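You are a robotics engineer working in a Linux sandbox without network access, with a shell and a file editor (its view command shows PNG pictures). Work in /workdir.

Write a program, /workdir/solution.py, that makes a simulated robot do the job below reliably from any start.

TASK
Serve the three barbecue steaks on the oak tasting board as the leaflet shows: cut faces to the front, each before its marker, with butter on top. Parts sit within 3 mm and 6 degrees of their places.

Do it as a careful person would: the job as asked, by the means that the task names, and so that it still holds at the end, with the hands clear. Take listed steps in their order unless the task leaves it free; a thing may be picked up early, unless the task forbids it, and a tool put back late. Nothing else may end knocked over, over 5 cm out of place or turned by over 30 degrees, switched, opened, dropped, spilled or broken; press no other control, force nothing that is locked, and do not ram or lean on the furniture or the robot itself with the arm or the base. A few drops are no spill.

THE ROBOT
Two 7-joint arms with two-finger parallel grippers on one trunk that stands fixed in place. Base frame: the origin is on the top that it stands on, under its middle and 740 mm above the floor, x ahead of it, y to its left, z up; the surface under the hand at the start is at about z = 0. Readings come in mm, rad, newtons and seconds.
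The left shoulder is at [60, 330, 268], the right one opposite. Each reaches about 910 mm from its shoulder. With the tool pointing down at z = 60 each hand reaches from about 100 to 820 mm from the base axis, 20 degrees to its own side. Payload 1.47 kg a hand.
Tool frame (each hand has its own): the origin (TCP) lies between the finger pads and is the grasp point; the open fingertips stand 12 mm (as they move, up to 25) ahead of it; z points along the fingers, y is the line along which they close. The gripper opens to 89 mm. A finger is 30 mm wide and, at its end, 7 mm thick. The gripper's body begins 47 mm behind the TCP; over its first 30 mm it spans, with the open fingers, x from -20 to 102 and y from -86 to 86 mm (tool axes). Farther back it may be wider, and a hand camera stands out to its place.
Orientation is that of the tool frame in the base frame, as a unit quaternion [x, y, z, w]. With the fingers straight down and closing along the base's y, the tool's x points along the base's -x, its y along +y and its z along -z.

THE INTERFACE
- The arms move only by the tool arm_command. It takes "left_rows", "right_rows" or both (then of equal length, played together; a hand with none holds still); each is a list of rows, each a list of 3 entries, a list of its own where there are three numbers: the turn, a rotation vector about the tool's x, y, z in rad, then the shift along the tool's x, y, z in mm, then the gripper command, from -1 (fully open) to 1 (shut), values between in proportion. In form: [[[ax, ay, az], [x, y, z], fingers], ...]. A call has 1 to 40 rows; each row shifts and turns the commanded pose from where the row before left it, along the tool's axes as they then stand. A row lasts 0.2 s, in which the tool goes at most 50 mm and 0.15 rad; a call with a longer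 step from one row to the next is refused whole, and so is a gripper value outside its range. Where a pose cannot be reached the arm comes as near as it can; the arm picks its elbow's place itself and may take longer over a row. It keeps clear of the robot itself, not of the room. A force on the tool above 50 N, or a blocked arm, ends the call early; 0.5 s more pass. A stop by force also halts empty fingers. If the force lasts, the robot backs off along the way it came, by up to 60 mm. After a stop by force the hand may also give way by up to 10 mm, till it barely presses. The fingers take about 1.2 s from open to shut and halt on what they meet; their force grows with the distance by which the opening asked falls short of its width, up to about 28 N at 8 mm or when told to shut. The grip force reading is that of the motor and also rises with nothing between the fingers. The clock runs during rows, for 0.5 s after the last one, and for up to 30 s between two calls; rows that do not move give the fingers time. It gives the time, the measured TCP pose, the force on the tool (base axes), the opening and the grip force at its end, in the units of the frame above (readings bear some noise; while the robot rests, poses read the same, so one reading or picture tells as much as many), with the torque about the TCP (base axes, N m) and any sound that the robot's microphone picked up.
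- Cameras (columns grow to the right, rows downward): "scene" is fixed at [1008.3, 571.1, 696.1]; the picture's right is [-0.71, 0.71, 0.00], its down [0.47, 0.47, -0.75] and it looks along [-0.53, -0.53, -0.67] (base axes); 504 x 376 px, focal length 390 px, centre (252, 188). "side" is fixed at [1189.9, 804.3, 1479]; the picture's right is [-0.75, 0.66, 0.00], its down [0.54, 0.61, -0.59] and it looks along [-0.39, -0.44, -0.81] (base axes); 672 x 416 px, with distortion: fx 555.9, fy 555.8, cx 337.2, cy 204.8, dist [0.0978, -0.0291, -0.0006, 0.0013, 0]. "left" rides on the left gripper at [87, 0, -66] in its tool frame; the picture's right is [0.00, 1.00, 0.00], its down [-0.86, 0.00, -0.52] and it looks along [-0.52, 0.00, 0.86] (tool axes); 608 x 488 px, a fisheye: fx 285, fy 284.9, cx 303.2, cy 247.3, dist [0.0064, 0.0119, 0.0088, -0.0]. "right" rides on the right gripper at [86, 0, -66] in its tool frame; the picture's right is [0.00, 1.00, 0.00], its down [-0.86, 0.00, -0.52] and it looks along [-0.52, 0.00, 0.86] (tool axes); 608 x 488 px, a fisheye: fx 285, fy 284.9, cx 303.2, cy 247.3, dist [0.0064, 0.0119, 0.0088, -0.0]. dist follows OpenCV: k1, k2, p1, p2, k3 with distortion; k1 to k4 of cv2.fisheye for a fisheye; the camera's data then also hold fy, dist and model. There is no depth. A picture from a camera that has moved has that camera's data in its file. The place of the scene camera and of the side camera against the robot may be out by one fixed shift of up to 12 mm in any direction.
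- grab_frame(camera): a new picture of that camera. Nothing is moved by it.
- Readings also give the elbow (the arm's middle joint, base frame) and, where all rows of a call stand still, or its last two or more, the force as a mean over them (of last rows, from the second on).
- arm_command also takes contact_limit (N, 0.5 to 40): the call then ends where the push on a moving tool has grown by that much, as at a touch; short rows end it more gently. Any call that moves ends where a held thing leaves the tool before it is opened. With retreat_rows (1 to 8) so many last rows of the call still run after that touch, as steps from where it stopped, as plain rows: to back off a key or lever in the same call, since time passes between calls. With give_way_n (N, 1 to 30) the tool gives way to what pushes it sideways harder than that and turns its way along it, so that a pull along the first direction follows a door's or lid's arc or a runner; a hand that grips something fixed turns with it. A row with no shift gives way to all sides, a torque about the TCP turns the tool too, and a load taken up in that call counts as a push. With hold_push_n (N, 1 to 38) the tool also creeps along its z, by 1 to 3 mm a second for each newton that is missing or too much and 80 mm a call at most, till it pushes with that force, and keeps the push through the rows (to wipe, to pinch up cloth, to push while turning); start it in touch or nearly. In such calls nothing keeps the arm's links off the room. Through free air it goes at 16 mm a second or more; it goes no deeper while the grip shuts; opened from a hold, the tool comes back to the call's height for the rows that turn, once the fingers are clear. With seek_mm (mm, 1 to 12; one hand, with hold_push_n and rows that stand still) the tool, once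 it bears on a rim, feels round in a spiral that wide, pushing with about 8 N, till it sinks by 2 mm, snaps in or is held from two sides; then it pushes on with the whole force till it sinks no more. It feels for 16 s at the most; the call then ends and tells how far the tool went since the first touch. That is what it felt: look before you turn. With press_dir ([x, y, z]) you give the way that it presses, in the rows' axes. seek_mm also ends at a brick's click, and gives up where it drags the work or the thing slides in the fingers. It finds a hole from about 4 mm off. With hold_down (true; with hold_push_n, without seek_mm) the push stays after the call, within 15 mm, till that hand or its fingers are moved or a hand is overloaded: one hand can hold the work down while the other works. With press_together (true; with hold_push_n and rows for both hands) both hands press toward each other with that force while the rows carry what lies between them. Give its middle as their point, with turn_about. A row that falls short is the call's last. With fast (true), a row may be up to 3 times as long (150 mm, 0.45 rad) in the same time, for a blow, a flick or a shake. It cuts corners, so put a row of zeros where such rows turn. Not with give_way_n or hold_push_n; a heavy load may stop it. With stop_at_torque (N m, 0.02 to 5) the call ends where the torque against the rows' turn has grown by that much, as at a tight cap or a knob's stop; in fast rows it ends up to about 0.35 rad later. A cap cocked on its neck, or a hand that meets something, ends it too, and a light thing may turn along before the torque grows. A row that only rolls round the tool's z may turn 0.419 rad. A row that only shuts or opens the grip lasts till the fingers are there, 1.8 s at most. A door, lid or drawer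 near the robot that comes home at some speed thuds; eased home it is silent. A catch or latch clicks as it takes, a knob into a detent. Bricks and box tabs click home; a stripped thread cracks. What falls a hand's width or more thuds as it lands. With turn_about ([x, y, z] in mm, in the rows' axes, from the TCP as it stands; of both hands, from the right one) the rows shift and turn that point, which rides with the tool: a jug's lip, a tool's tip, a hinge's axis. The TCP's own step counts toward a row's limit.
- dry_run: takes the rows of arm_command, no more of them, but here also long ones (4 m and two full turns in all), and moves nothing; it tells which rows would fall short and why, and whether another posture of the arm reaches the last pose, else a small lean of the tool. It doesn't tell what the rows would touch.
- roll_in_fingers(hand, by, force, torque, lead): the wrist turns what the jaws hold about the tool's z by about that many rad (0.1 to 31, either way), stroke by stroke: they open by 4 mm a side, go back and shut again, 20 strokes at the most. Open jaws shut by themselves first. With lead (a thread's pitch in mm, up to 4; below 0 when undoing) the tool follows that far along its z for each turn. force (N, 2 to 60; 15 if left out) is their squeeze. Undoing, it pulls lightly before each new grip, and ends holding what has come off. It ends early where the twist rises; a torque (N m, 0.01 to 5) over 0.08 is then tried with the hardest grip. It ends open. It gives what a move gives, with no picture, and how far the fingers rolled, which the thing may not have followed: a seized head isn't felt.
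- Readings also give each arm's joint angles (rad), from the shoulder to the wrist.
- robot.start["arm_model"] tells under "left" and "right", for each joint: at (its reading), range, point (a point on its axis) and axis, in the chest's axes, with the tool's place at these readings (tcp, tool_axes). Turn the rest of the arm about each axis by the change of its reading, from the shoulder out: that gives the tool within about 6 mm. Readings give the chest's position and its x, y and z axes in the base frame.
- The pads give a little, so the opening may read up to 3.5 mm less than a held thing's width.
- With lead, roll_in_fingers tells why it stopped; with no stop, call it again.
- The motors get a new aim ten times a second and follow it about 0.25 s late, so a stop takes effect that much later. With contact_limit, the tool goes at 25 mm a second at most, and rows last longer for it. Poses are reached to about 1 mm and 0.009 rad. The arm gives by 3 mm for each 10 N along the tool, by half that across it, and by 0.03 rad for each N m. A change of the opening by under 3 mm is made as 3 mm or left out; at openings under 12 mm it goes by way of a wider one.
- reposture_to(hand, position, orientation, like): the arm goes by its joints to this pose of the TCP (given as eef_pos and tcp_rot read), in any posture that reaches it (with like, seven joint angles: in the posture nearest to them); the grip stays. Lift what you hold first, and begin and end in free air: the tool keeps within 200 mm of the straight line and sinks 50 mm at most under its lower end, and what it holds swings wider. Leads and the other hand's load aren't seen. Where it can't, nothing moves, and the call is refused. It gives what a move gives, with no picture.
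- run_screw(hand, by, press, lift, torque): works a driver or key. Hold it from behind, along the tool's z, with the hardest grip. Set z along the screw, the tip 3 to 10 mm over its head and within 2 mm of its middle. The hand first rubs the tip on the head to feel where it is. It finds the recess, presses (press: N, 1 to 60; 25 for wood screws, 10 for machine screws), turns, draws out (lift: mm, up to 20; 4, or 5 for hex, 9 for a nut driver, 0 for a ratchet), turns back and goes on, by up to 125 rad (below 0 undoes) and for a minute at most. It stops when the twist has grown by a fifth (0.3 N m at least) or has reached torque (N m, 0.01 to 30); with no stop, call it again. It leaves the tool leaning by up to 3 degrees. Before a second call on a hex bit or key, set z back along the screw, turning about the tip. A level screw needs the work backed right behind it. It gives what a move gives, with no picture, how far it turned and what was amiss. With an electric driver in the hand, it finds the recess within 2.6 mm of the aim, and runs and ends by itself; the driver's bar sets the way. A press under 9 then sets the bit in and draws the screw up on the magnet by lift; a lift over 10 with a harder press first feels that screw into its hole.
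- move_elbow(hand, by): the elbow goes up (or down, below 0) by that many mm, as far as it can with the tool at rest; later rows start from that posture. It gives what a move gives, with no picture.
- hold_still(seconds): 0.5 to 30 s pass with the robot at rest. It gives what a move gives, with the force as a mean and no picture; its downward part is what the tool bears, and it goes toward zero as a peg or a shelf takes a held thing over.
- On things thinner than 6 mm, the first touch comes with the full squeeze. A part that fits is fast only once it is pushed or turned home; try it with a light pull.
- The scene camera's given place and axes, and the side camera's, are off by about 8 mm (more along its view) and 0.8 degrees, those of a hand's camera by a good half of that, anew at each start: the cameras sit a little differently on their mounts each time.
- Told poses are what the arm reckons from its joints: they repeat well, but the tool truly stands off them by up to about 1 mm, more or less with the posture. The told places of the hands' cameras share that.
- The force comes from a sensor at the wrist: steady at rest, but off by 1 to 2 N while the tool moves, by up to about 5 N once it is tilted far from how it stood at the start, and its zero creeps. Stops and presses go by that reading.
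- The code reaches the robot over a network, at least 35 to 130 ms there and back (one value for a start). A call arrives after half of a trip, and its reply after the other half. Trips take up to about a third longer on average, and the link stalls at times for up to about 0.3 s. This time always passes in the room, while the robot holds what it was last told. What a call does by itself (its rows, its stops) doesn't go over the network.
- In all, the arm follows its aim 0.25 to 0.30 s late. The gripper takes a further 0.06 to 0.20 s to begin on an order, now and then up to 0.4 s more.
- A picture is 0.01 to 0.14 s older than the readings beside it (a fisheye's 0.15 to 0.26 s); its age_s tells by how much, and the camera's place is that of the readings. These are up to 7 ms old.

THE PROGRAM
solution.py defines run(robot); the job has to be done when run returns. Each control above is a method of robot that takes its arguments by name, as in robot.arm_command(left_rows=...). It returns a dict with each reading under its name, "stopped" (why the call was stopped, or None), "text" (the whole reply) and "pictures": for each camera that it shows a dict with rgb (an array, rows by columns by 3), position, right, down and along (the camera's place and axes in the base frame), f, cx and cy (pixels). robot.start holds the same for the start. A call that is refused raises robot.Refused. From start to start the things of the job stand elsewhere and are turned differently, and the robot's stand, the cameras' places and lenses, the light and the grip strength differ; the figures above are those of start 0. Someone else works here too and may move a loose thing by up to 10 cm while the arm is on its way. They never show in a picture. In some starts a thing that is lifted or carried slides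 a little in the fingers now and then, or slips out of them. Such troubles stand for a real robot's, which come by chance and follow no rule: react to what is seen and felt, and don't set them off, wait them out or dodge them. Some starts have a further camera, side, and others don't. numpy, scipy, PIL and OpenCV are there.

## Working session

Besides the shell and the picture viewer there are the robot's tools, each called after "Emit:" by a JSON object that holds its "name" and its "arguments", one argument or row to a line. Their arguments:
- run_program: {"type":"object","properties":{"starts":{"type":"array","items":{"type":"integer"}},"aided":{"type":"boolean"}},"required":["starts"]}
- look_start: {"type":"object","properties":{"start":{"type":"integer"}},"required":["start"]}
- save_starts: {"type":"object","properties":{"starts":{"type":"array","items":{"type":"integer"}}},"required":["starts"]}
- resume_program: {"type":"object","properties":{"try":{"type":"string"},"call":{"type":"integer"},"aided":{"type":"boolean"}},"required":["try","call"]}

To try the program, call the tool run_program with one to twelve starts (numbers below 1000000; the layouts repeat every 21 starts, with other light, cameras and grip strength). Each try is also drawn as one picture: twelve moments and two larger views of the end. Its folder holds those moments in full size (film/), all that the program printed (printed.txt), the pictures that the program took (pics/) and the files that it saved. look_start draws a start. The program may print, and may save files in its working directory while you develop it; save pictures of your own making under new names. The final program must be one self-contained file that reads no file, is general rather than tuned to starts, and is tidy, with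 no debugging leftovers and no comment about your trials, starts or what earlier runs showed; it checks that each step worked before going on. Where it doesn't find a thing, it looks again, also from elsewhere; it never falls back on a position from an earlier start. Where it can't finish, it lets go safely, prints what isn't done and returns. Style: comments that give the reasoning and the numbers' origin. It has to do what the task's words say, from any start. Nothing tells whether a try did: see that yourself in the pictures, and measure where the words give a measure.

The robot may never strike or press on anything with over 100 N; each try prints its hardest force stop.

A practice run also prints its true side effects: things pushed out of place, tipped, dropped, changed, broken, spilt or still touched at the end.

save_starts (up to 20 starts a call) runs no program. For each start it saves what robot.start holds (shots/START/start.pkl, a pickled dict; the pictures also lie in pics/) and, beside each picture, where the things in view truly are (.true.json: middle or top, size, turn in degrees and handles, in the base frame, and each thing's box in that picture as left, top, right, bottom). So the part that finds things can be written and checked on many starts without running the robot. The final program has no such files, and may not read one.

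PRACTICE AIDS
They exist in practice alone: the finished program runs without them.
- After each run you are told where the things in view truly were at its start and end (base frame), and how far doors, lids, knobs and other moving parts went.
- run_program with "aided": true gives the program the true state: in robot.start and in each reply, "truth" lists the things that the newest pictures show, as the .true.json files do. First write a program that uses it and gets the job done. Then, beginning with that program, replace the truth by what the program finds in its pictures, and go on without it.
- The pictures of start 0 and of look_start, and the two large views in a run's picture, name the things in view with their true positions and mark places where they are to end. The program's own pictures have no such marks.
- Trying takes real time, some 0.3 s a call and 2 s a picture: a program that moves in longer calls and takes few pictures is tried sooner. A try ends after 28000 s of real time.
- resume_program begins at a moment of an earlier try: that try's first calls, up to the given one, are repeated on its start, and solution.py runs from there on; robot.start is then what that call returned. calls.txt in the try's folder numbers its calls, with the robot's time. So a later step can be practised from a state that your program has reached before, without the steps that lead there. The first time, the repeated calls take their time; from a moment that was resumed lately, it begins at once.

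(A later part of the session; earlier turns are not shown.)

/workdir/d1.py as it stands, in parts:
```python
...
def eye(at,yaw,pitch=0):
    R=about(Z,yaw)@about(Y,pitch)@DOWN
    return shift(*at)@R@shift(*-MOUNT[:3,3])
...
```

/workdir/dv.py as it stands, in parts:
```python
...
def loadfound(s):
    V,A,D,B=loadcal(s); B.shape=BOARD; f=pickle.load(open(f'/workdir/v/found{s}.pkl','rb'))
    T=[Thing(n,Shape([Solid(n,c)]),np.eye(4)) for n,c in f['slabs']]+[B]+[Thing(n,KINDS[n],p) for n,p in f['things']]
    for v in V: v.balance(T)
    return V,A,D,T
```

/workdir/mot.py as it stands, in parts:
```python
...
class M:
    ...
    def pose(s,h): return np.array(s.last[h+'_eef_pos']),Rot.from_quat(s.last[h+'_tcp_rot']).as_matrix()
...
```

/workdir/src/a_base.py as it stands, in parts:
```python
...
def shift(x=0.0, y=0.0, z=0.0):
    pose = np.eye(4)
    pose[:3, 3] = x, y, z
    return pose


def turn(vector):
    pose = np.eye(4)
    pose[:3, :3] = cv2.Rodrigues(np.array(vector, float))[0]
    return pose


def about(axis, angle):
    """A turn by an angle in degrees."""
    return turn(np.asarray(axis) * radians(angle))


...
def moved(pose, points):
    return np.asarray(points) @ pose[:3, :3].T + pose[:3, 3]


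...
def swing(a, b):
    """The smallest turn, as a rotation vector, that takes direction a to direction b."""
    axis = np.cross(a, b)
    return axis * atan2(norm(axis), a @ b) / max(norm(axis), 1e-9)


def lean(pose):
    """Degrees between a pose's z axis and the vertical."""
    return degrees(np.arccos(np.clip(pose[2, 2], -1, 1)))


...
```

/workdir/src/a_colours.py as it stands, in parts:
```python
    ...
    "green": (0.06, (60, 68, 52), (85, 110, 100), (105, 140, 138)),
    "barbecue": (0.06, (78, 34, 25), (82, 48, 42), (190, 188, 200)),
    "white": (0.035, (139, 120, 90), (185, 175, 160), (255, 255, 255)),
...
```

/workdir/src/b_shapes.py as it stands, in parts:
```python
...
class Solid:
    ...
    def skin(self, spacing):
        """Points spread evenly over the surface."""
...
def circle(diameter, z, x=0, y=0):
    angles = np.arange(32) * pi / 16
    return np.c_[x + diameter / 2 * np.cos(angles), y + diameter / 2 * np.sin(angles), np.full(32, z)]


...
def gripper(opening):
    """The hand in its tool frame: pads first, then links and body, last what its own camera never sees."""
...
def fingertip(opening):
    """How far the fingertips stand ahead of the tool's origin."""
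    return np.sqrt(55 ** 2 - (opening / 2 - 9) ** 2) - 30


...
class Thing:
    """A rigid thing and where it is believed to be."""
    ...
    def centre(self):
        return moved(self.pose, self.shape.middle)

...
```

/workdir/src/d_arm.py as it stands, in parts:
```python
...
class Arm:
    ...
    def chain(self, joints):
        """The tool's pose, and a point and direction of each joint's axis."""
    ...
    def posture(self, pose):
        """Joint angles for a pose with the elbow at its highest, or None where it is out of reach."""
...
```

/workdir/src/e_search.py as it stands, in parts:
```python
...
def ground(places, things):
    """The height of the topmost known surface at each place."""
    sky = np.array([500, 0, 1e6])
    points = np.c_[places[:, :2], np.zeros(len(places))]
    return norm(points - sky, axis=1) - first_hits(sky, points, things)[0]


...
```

```bash
cd /workdir && python - <<'E'
import re
s=open('src/a_colours.py').read()
new={"iron":"0.055, (12, 11, 9), (31, 31, 34), (54, 56, 63)","crust":"0.075, (80, 42, 30), (101, 66, 54), (122, 104, 102)",
"rare":"0.04, (130, 44, 41), (142, 57, 54), (142, 75, 68)","medium":"0.03, (169, 101, 89), (184, 117, 105), (192, 133, 122)",
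"butter":"0.04, (150, 135, 73), (228, 228, 155), (232, 243, 195)","sauce":"0.055, (62, 35, 27), (59, 47, 44), (115, 113, 114)",
"label":"0.07, (26, 46, 40), (41, 61, 54), (60, 88, 86)","orange":"0.06, (145, 66, 30), (165, 98, 68), (210, 160, 135)",
"teal":"0.06, (36, 58, 52), (50, 88, 86), (75, 125, 130)","walnut":"0.055, (54, 39, 30), (64, 53, 48), (90, 84, 82)",
"green":"0.06, (58, 70, 54), (76, 96, 82), (100, 135, 132)","barbecue":"0.06, (71, 32, 23), (78, 44, 36), (170, 168, 178)",
"chili":"0.04, (165, 100, 66), (208, 121, 70), (222, 134, 78)","cream":"0.025, (190, 172, 152), (225, 217, 198), (245, 244, 232)",
"red":"0.08, (95, 26, 18), (135, 50, 40), (185, 105, 95)","pink":"0.04, (105, 58, 46), (138, 80, 70), (225, 152, 162)","brown":"0.04, (57, 39, 22), (90, 70, 50), (136, 114, 100)"}
for k,v in new.items(): s=re.sub(rf'    "{k}": \(.*\),\n',f'    "{k}": ({v}),\n',s)
open('src/a_colours.py','w').write(s)
E
cat > src/f_plan.py <<'E'


# ---------------------------------------------------------------- planning

class Relief:
    """Heights of everything on the table, widened by 2, 8 and 16 mm for three grades of clearance."""

    CELL, LOW, HIGH = 2, np.array([100, -800]), np.array([800, 800])

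    def __init__(self, things):
        grid = np.mgrid[self.LOW[0]:self.HIGH[0]:self.CELL, self.LOW[1]:self.HIGH[1]:self.CELL].transpose(1, 2, 0)
        heights = np.zeros(grid.shape[:2], np.float32)
        for thing in things:
            if thing.name != "table":
                low, high = np.sort(self.cells(moved(thing.pose, thing.shape.corners)), axis=0)[[0, -1]]
                window = np.s_[low[0]:high[0] + 1, low[1]:high[1] + 1]
                tops = ground(grid[window].reshape(-1, 2), [thing]).reshape(heights[window].shape)
                heights[window] = np.maximum(heights[window], tops)
        self.heights = {radius: cv2.dilate(heights, cv2.getStructuringElement(cv2.MORPH_ELLIPSE, (radius + 1,) * 2))
                        for radius in (0, 2, 8, 16)}

    def cells(self, points):
        return ((np.clip(points[..., :2], self.LOW, self.HIGH - self.CELL) - self.LOW) / self.CELL + 0.5).astype(int)

    def under(self, points, radius):
        cells = self.cells(points)
        return self.heights[radius][cells[..., 0], cells[..., 1]]

    def room(self, poses, points, radius):
        """For each pose, how far the lowest of the points that ride on it is above the relief."""
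        placed = np.float32(points) @ np.float32(poses[:, :3, :3].transpose(0, 2, 1)) + np.float32(poses[:, None, :3, 3])
        return (placed[..., 2] - self.under(placed, radius)).min(1)


@lru_cache(maxsize=None)
def hand_points(opening):
    """Points on the edges of the finger pads, and points on the rest of the hand."""
    def wire(solids, spacing):
        return np.vstack([np.linspace(a, b, ceil(norm(a - b) / spacing) + 1) for solid in solids for a, b in solid.edges])

    solids = gripper(opening)
    rest = np.vstack([wire(solids[4:-1], 14)] + [solid.skin(18) for solid in solids[4:]])
    return np.unique(wire(solids[:4], 5), axis=0), rest[np.unique(rest // 6, axis=0, return_index=True)[1]]


class Grip:
    """A way to hold a part: between which faces (axis, width), where, and how far the fingertips go past that."""

    def __init__(self, axis, width, height, depth, shut=None, cost=0.0):
        self.axis, self.width, self.centre, self.depth, self.cost = axis, width, height * Z, depth, cost
        self.soft = shut is not None
        self.shut = shut if self.soft else max(width - 8, 0)
        self.wide = max(width + 10, 16)

    def tools(self, both_ways):
        """Tool poses in the part's frame, pitched and shifted in steps, each with a cost for being unusual."""
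        base = about(Z, 90) if self.axis is X else np.eye(4)
        poses, costs = [], []
        for flip, pitch, side, less in itertools.product((0, 180)[:1 + both_ways], range(-90, 91, 15), (0, -5, 5), (0, 2, 4)):
            poses.append(shift(*self.centre) @ base @ about(Z, flip) @ about(Y, pitch) @ DOWN
                         @ shift(side, 0, self.depth - less - fingertip(self.width)))
            costs.append(self.cost + abs(side) / 10 + less / 4)
        return np.array(poses), np.array(costs)


# The fingertips stay above the pocket or the dish's rim when the part is seated. Steak and butter dent from
# 7 N on, so the jaws are asked for only a little less than their width, which squeezes them with about 5 N.
GRIPS = {DISH: [Grip(X, 58, 14, 6)], BUTTER: [Grip(X, 24, 6, 3.5, shut=21)],
         BOTTLE: [Grip(Y, 32, 84, 8), Grip(X, 26, 130, 8, cost=0.5), Grip(X, 56, 84, 8, cost=0.7)],
         MILL: [Grip(X, 38, 91, 8)], BRUSH: [Grip(X, 22, 118, 8)],
         **{kind: [Grip(X, 44, 20, 4.5, shut=41.4)] for kind in STEAKS},
         **{kind: [Grip(Y, 4, 53, 10), Grip(X, 46, 52, 2, cost=1)] for kind in MARKERS},
         **{kind: [Grip(X, 44, 23, 9)] for kind in DIPS}}


def equivalents(kind, pose):
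    """The poses that look the same as this one."""
    count = kind.fold or 24
    return np.array([pose @ about(Z, 360 * k / count) for k in range(count)])


class Holds:
    """All ways to hold a part at one pose, with what they cost for leaning and for coming near other things."""

    def __init__(self, kind, pose, others, lean_cost):
        self.poses = equivalents(kind, pose)
        around, beside = Relief(others), Relief(others + [Thing(kind.name, kind, pose)])
        self.styles, tools, costs = [], [], []
        for grip in GRIPS[kind]:
            local, unusual = grip.tools(kind.fold == 1)
            self.styles += [(grip, tool) for tool in local]
            tools.append(self.poses @ local[:, None])
            tilt = np.degrees(np.arccos(np.clip(-tools[-1][..., 2, 2], -1, 1)))
            cost = np.where(tilt < 62, unusual[:, None] / 2 + lean_cost * tilt / 15, np.inf)
            (pads, rest), (shut_pads, _) = hand_points(grip.wide), hand_points(grip.width)
            for relief, points, radius, need, price in (
                    (around, shut_pads, 2, 0.7, np.inf), (beside, pads, 2, 0.7, np.inf), (around, rest, 8, 5, np.inf),
                    (beside, rest, 0, 3, np.inf), (around, pads, 8, 0.7, 0.4), (around, rest, 16, 8, 0.6)):
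                still = np.isfinite(cost)
                cost[still] += np.where(relief.room(tools[-1][still], points, radius) > need, 0, price)
            costs.append(cost)
        self.tools, self.costs, self.relief = np.vstack(tools), np.vstack(costs), around

    def best(self, arm, style):
        """The cost and the part's pose for the handiest way in which an arm can use a style."""
        options = [(np.inf, None)]
        for k in np.argsort(self.costs[style]):
            if self.costs[style, k] >= min(cost for cost, _ in options):
                break
            tool = self.tools[style, k]
            joints = arm.posture(tool)
            # The last joint ends at 3.05 rad; the other arm waits on its own side.
            if joints is not None and abs(joints[6]) < 2.75 and arm.sign * tool[1, 3] > -290 \
                    and arm.posture(shift(z=50) @ tool) is not None and forearm_clear(arm, joints, self.relief):
                options.append((self.costs[style, k] + 0.06 * joints[6] ** 2, self.poses[k]))
        return min(options, key=lambda option: option[0])


def forearm_clear(arm, joints, relief):
    _, points, _ = arm.chain(joints)
    line = np.vstack([np.linspace(points[3], points[4], 12), points[5]])
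    return relief.room(np.array([shift(x, y) for x in (-45, 45) for y in (-45, 45)]), line, 16).min() > 75


class Route:
    """One arm's way to take a part from one pose to another without changing its grip."""

    def __init__(self, picks, places, arms):
        self.cost = np.inf
        bounds = picks.costs.min(1) + places.costs.min(1)
        for style in np.argsort(bounds):
            if bounds[style] >= self.cost:
                break
            for arm in arms:
                cost, start = picks.best(arm, style)
                more, goal = places.best(arm, style) if start is not None else (np.inf, None)
                if goal is not None:
                    cost += more + norm(start[:3, 3] - arm.shoulder) / 1000
                    if cost < self.cost:
                        self.cost, self.arm, self.start, self.goal = cost, arm, start, goal
                        self.grip, self.tool = picks.styles[style]


def free_spots(things, near, radius):
    """Level, empty places on the table or a tray, the nearest to a point first."""
    relief = Relief(things)
    spots = np.mgrid[330:680:35, -520:521:40].reshape(2, -1).T
    rings = spots[:, None] + np.vstack([circle(2 * radius * share, 0)[:, :2] for share in (0.1, 0.4, 0.7, 1)])
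    top, bottom = relief.under(rings, 16).max(1), relief.under(rings, 0).min(1)
    on_table = ground((spots[:, None] + circle(2 * radius + 60, 0)[:, :2]).reshape(-1, 2), things[:1]).reshape(len(spots), -1).min(1) > -1
    free = np.c_[spots, bottom][on_table & (top - bottom < 1) & (top < 12)]
    return free[np.argsort(norm(free[:, :2] - near[:2], axis=1))]
E
cat > t15.py <<'E'
exec(open('/workdir/dv.py').read())
class R: pass
for s in map(int,sys.argv[1:]):
    V,A,D,T=loadfound(s); r=R(); r.start=D['start']; arms=[Arm(r,h) for h in('left','right')]; B=[t for t in T if t.name=='board'][0]
    P=[(DISH,shift(x,12,17)) for x in COLUMNS]+[(k,shift(x,12,20)) for k,x in zip(STEAKS,COLUMNS)]+[(BUTTER,shift(x,17,48.5)) for x in COLUMNS]+[(k,shift(x,86,8)) for k,x in zip(MARKERS,COLUMNS)]+[(k,shift(x,-74,13)) for k,x in zip(DIPS,COLUMNS)]+[(BOTTLE,shift(124,72,12)),(MILL,shift(124,0,12)),(BRUSH,shift(124,-68,0))]
    done=[]; out=[]; t0=time.time()
    for t in T:
        if t.shape not in LARGE and t.name not in('table','cloth') and lean(t.pose)<12:
            foot=moved(t.pose,t.shape.corners[t.shape.corners[:,2]<2]); g=ground(np.vstack([t.centre[None],foot]),[x for x in T if x.name=='table' or x.shape in LARGE])
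            if g[0]>g.max()-1:
                t.pose=shift(*t.centre)@turn(swing(t.pose[:3,2],Z))@shift(*-t.centre)@t.pose; t.pose[2,3]=g[0] if g[0]<12 else 10
    for k,L in P:
        C=[t for t in T if t.shape is k and t not in done]
        if not C: continue
        best=[]
        for t in C:
            o=[x for x in T if x is not t]; best.append((Route(Holds(k,t.pose,o,.5),Holds(k,B.pose@L,o,1),arms),t))
        rt,t=min(best,key=lambda x:x[0].cost); done.append(t)
        if rt.cost>1.3: out.append(f"{k.name} {rt.cost:.1f}"+(f" {rt.arm.side[0]} {180-lean(rt.start@rt.tool):.0f}/{180-lean(rt.goal@rt.tool):.0f} w{rt.grip.width}" if rt.cost<99 else ''))
        t.pose=B.pose@L
    print(s,f'{time.time()-t0:.0f}s',' | '.join(out),flush=True)
E
export OMP_NUM_THREADS=1 OPENBLAS_NUM_THREADS=1; (python t11.py 0 1 2 3 4 5 6 7 8 9 10 > v/o1.txt 2>&1 &  python t11.py 11 12 13 14 15 16 17 18 19 20 > v/o2.txt 2>&1; wait); cat v/o1.txt v/o2.txt | cut -c1-420
```

```text
0 39s 3 MISS [] leaf 0.34 0.8 265,-85,86 | pine 0.70 1.4 530,-320,90 | whit 0.75 0.7 531,320,90 | bottle 0.52 1.4 347,172 l0 | mill 0.58 1.4 357,385 l0 | brush 0.53 1.8 426,399 l0 | barbecue dip 0.50 1.3 e2 l5/0 y0
1 39s 3 MISS [] leaf 0.70 1.1 281,19,87 | pine 0.67 1.4 533,-327,90 | whit 0.81 0.4 531,320,90 | bottle 0.56 1.6 336,264 l0 | mill 0.66 2.0 458,307 l0 | brush 0.69 1.6 425,401 l0 | well marker 0.57 0.9 e2 l1/0 y-0
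2 40s 3 MISS [] leaf 0.63 1.1 276,-2,90 | pine 0.64 1.3 534,-323,86 | whit 0.73 0.5 535,320,93 | butter 0.55 2.1 e4 l29/35 y0 | bottle 0.58 1.5 298,285 l1 | mill 0.71 1.7 462,302 l0 | brush 0.60 1.8 425,394 l0 | barbecue dip 0.47 1.5 e2 l3/0 y0 | well marker 0.50 0.7 e1 l2/0 y-2
3 40s 3 MISS [] leaf 0.64 1.4 304,-41,87 | pine 0.81 1.2 530,-320,90 | whit 0.70 0.6 542,320,92 | bottle 0.57 1.2 418,223 l1 | mill 0.60 1.5 651,415 l1 | brush 0.62 1.8 434,396 l0
4 39s 3 MISS [] leaf 0.71 1.1 286,25,88 | pine 0.77 1.3 530,-320,90 | whit 0.82 0.4 531,320,90 | bottle 0.56 1.4 341,221 l1 | mill 0.65 1.7 295,367 l92 | brush 0.69 2.0 425,400 l0 | barbecue dip 0.49 1.4 e1 l1/0 y0 | rare marker 0.61 0.7 e0 l1/0 y0 | well marker 0.58 0.9 e2 l1/0 y1
5 36s 3 MISS [] leaf 0.64 1.1 298,-55,93 | pine 0.59 1.3 539,-419,91 | whit 0.67 0.3 530,220,90 | butter 0.66 2.1 e3 l2/0 y0 | bottle 0.53 1.4 361,72 l1 | mill 0.67 1.9 462,209 l0 | brush 0.59 1.6 425,300 l0 | barbecue dip 0.48 1.5 e3 l5/0 y0 | rare marker 0.47 1.2 e3 l1/0 y-1 | medium marker 0.53 1.8 e6 l1/0 y-3 | well marker 0.46 1.4 e3 l1/0 y-2
6 36s 3 MISS [] leaf 0.65 0.8 286,-8,82 | pine 0.75 1.4 530,-320,90 | whit 0.66 0.4 530,320,90 | bottle 0.57 1.4 445,221 l1 | mill 0.65 2.0 453,330 l0 | brush 0.56 1.4 425,400 l0
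7 39s 3 MISS [] leaf 0.35 1.0 282,37,87 | pine 0.65 1.1 531,-329,90 | whit 0.67 0.7 554,309,90 | bottle 0.57 1.4 343,279 l1 | mill 0.55 1.9 436,315 l0 | brush 0.52 2.0 450,390 l1 | barbecue dip 0.46 1.1 e3 l4/0 y0 | chili dip 0.45 1.5 e3 l5/0 y0 | horseradish dip 0.50 2.0 e3 l28/19 y0 | rare marker 0.46 1.1 e2 l5/0 y-0 | medium marker 0.36 1.3 e7 l3/0 y-1 | well marker 0.48 0.8 e3 l1/0 y-1
8 39s 3 MISS [] leaf 0.59 1.0 273,12,99 | pine 0.63 1.4 529,-322,90 | whit 0.69 0.5 530,320,90 | dish 0.69 2.4 e3 l9/9 y-1 | bottle 0.61 1.7 311,230 l93 | mill 0.70 2.0 458,315 l0 | brush 0.58 1.8 425,400 l0 | barbecue dip 0.41 1.2 e2 l2/0 y0 | rare marker 0.49 0.8 e4 l1/0 y0 | medium marker 0.37 1.3 e4 l0/0 y2 | well marker 0.50 0.8 e4 l3/0 y0
9 38s 3 MISS [] leaf 0.75 0.8 289,7,90 | pine 0.77 1.5 530,-321,90 | whit 0.72 0.3 531,319,90 | bottle 0.57 1.4 402,226 l0 | mill 0.58 1.5 356,326 l0 | brush 0.61 1.9 426,400 l0 | horseradish dip 0.54 1.9 e3 l36/23 y0
10 41s 3 MISS [] leaf 0.57 0.5 281,22,87 | pine 0.80 1.2 530,-319,90 | whit 0.86 0.6 530,320,90 | bottle 0.60 1.4 336,189 l1 | mill 0.67 2.4 307,320 l92 | brush 0.70 1.8 425,400 l0
11 40s 3 MISS [] leaf 0.65 1.0 301,-49,89 | pine 0.73 1.0 547,-323,87 | whit 0.74 0.8 530,319,90 | bottle 0.50 1.3 338,219 l1 | mill 0.53 1.5 351,401 l0 | brush 0.61 1.9 425,399 l0
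12 39s 3 MISS [] leaf 0.79 1.4 280,10,88 | pine 0.67 1.4 530,-320,90 | whit 0.76 1.1 530,320,90 | bottle 0.65 1.1 302,327 l92 | mill 0.55 1.3 358,409 l0 | brush 0.63 1.8 425,400 l0 | well marker 0.59 0.7 e2 l2/0 y-0
13 42s 3 MISS ['leaflet'] pine 0.79 1.0 529,-320,90 | whit 0.72 0.7 530,320,90 | butter 0.58 1.5 e1 l9/0 y0 | bottle 0.59 1.2 395,224 l1 | mill 0.68 2.4 304,365 l92 | brush 0.66 1.8 425,400 l0 | well marker 0.34 1.9 e494 l38/0 y-42
14 40s 3 MISS [] leaf 0.62 1.1 283,-31,93 | pine 0.69 1.0 480,-270,90 | whit 0.65 0.9 480,369,-90 | bottle 0.61 1.2 410,302 l1 | mill 0.64 2.4 241,416 l92 | brush 0.59 1.5 375,449 l0
15 39s 3 MISS [] leaf 0.50 1.0 254,-24,99 | pine 0.79 1.1 530,-320,90 | whit 0.66 0.8 517,331,96 | bottle 0.51 1.0 301,143 l90 | mill 0.53 1.9 404,343 l0 | brush 0.58 1.6 404,400 l0
16 40s 3 MISS [] leaf 0.62 1.1 282,-25,93 | pine 0.71 1.2 530,-371,90 | whit 0.73 0.5 542,261,88 | bottle 0.54 1.7 352,202 l1 | mill 0.71 2.0 488,296 l0 | brush 0.63 1.8 439,344 l0
17 41s 3 MISS [] leaf 0.60 0.7 294,15,83 | pine 0.72 1.2 530,-320,90 | whit 0.75 0.3 529,320,90 | bottle 0.67 1.6 297,287 l93 | mill 0.58 1.8 413,343 l0 | brush 0.59 1.7 425,400 l0 | well marker 0.48 1.1 e2 l2/0 y-2
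18 41s 3 MISS [] leaf 0.59 1.1 272,-14,95 | pine 0.74 1.5 530,-321,90 | whit 0.74 0.6 529,319,90 | rare steak 0.62 1.6 e89 l2/0 y109 | well steak 0.80 1.9 e88 l1/0 y-109 | bottle 0.65 1.1 458,238 l0 | mill 0.68 2.4 300,294 l92 | brush 0.65 2.0 425,399 l0 | chili dip 0.51 1.6 e4 l6/0 y0
19 40s 3 MISS [] leaf 0.56 0.7 273,0,89 | pine 0.66 1.4 534,-323,92 | whit 0.72 0.9 530,320,90 | bottle 0.52 1.5 335,215 l0 | mill 0.56 1.6 354,404 l0 | brush 0.58 1.8 425,400 l0 | barbecue dip 0.50 1.3 e2 l2/0 y0 | chili dip 0.60 1.7 e4 l4/0 y0 | well marker 0.52 0.9 e3 l0/0 y-0
20 40s 3 MISS [] leaf 0.70 1.2 279,-8,94 | pine 0.65 1.6 530,-319,90 | whit 0.73 0.9 530,320,90 | bottle 0.56 1.1 382,232 l0 | mill 0.66 2.7 302,331 l92 | brush 0.58 1.7 425,400 l0 | barbecue dip 0.47 1.3 e2 l3/0 y0 | rare marker 0.62 0.8 e1 l2/0 y-1 | well marker 0.52 0.8 e2 l1/0 y-0
```

```bash
cd /workdir && export OMP_NUM_THREADS=1 OPENBLAS_NUM_THREADS=1; (python t15.py 0 1 2 3 4 5 6 7 8 9 10 > v/o1.txt 2>&1 &  python t15.py 11 12 13 14 15 16 17 18 19 20 > v/o2.txt 2>&1; wait); cat v/o1.txt v/o2.txt | cut -c1-420
```

```text
0 9s butter 2.5 l 9/15 w24
1 9s butter 1.9 l 0/0 w24 | butter 3.2 l 31/15 w24
2 8s butter 2.0 r 0/0 w24 | butter inf | horseradish dip 2.0 r 10/15 w44
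3 9s medium steak 3.6 l 15/15 w44 | butter 3.2 l 15/15 w24
4 8s butter 4.1 l 15/15 w24 | mill inf
5 10s dish 1.4 r 8/0 w58 | rare steak inf | butter 3.2 l 15/15 w24 | butter 4.7 l 14/30 w24
6 8s rare steak 1.5 l 0/0 w44 | well steak inf | butter inf
7 8s medium steak 1.5 l 0/0 w44 | butter 3.0 l 15/15 w24 | horseradish dip 2.3 r 13/15 w44
8 9s dish 1.3 r 9/0 w58 | butter 2.1 l 26/0 w24 | butter 2.6 l 14/15 w24 | bottle inf
9 8s butter 1.7 l 0/0 w24 | butter 4.1 l 15/15 w24 | horseradish dip 3.5 r 7/30 w44
10 8s dish 1.4 r 0/0 w58 | butter 3.5 l 15/15 w24 | mill inf
11 9s butter 2.5 l 10/15 w24 | butter 3.6 l 15/15 w24
12 9s butter 2.6 l 11/15 w24 | bottle inf
13 7s butter 3.5 l 15/15 w24 | well marker 2.9 r 38/0 w46 | mill inf
14 8s rare steak 1.4 l 0/0 w44 | well steak 1.4 l 0/0 w44 | mill inf
15 9s butter inf | bottle inf
16 8s rare steak 1.6 l 0/0 w44 | well steak 1.4 l 0/0 w44 | horseradish dip 2.1 r 11/15 w44
17 8s bottle inf
18 8s dish 1.7 r 0/0 w58 | rare steak inf | butter 4.4 l 22/15 w24 | mill inf
19 8s dish 2.1 r 0/0 w58 | well steak 1.4 l 0/0 w44 | butter 4.1 l 15/15 w24
20 9s dish 1.5 r 7/0 w58 | rare steak 1.5 l 0/0 w44 | medium steak 1.5 l 0/0 w44 | well steak 4.0 l 15/15 w44 | butter 5.5 l 30/30 w24 | horseradish dip 2.1 r 9/15 w44 | mill inf
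```

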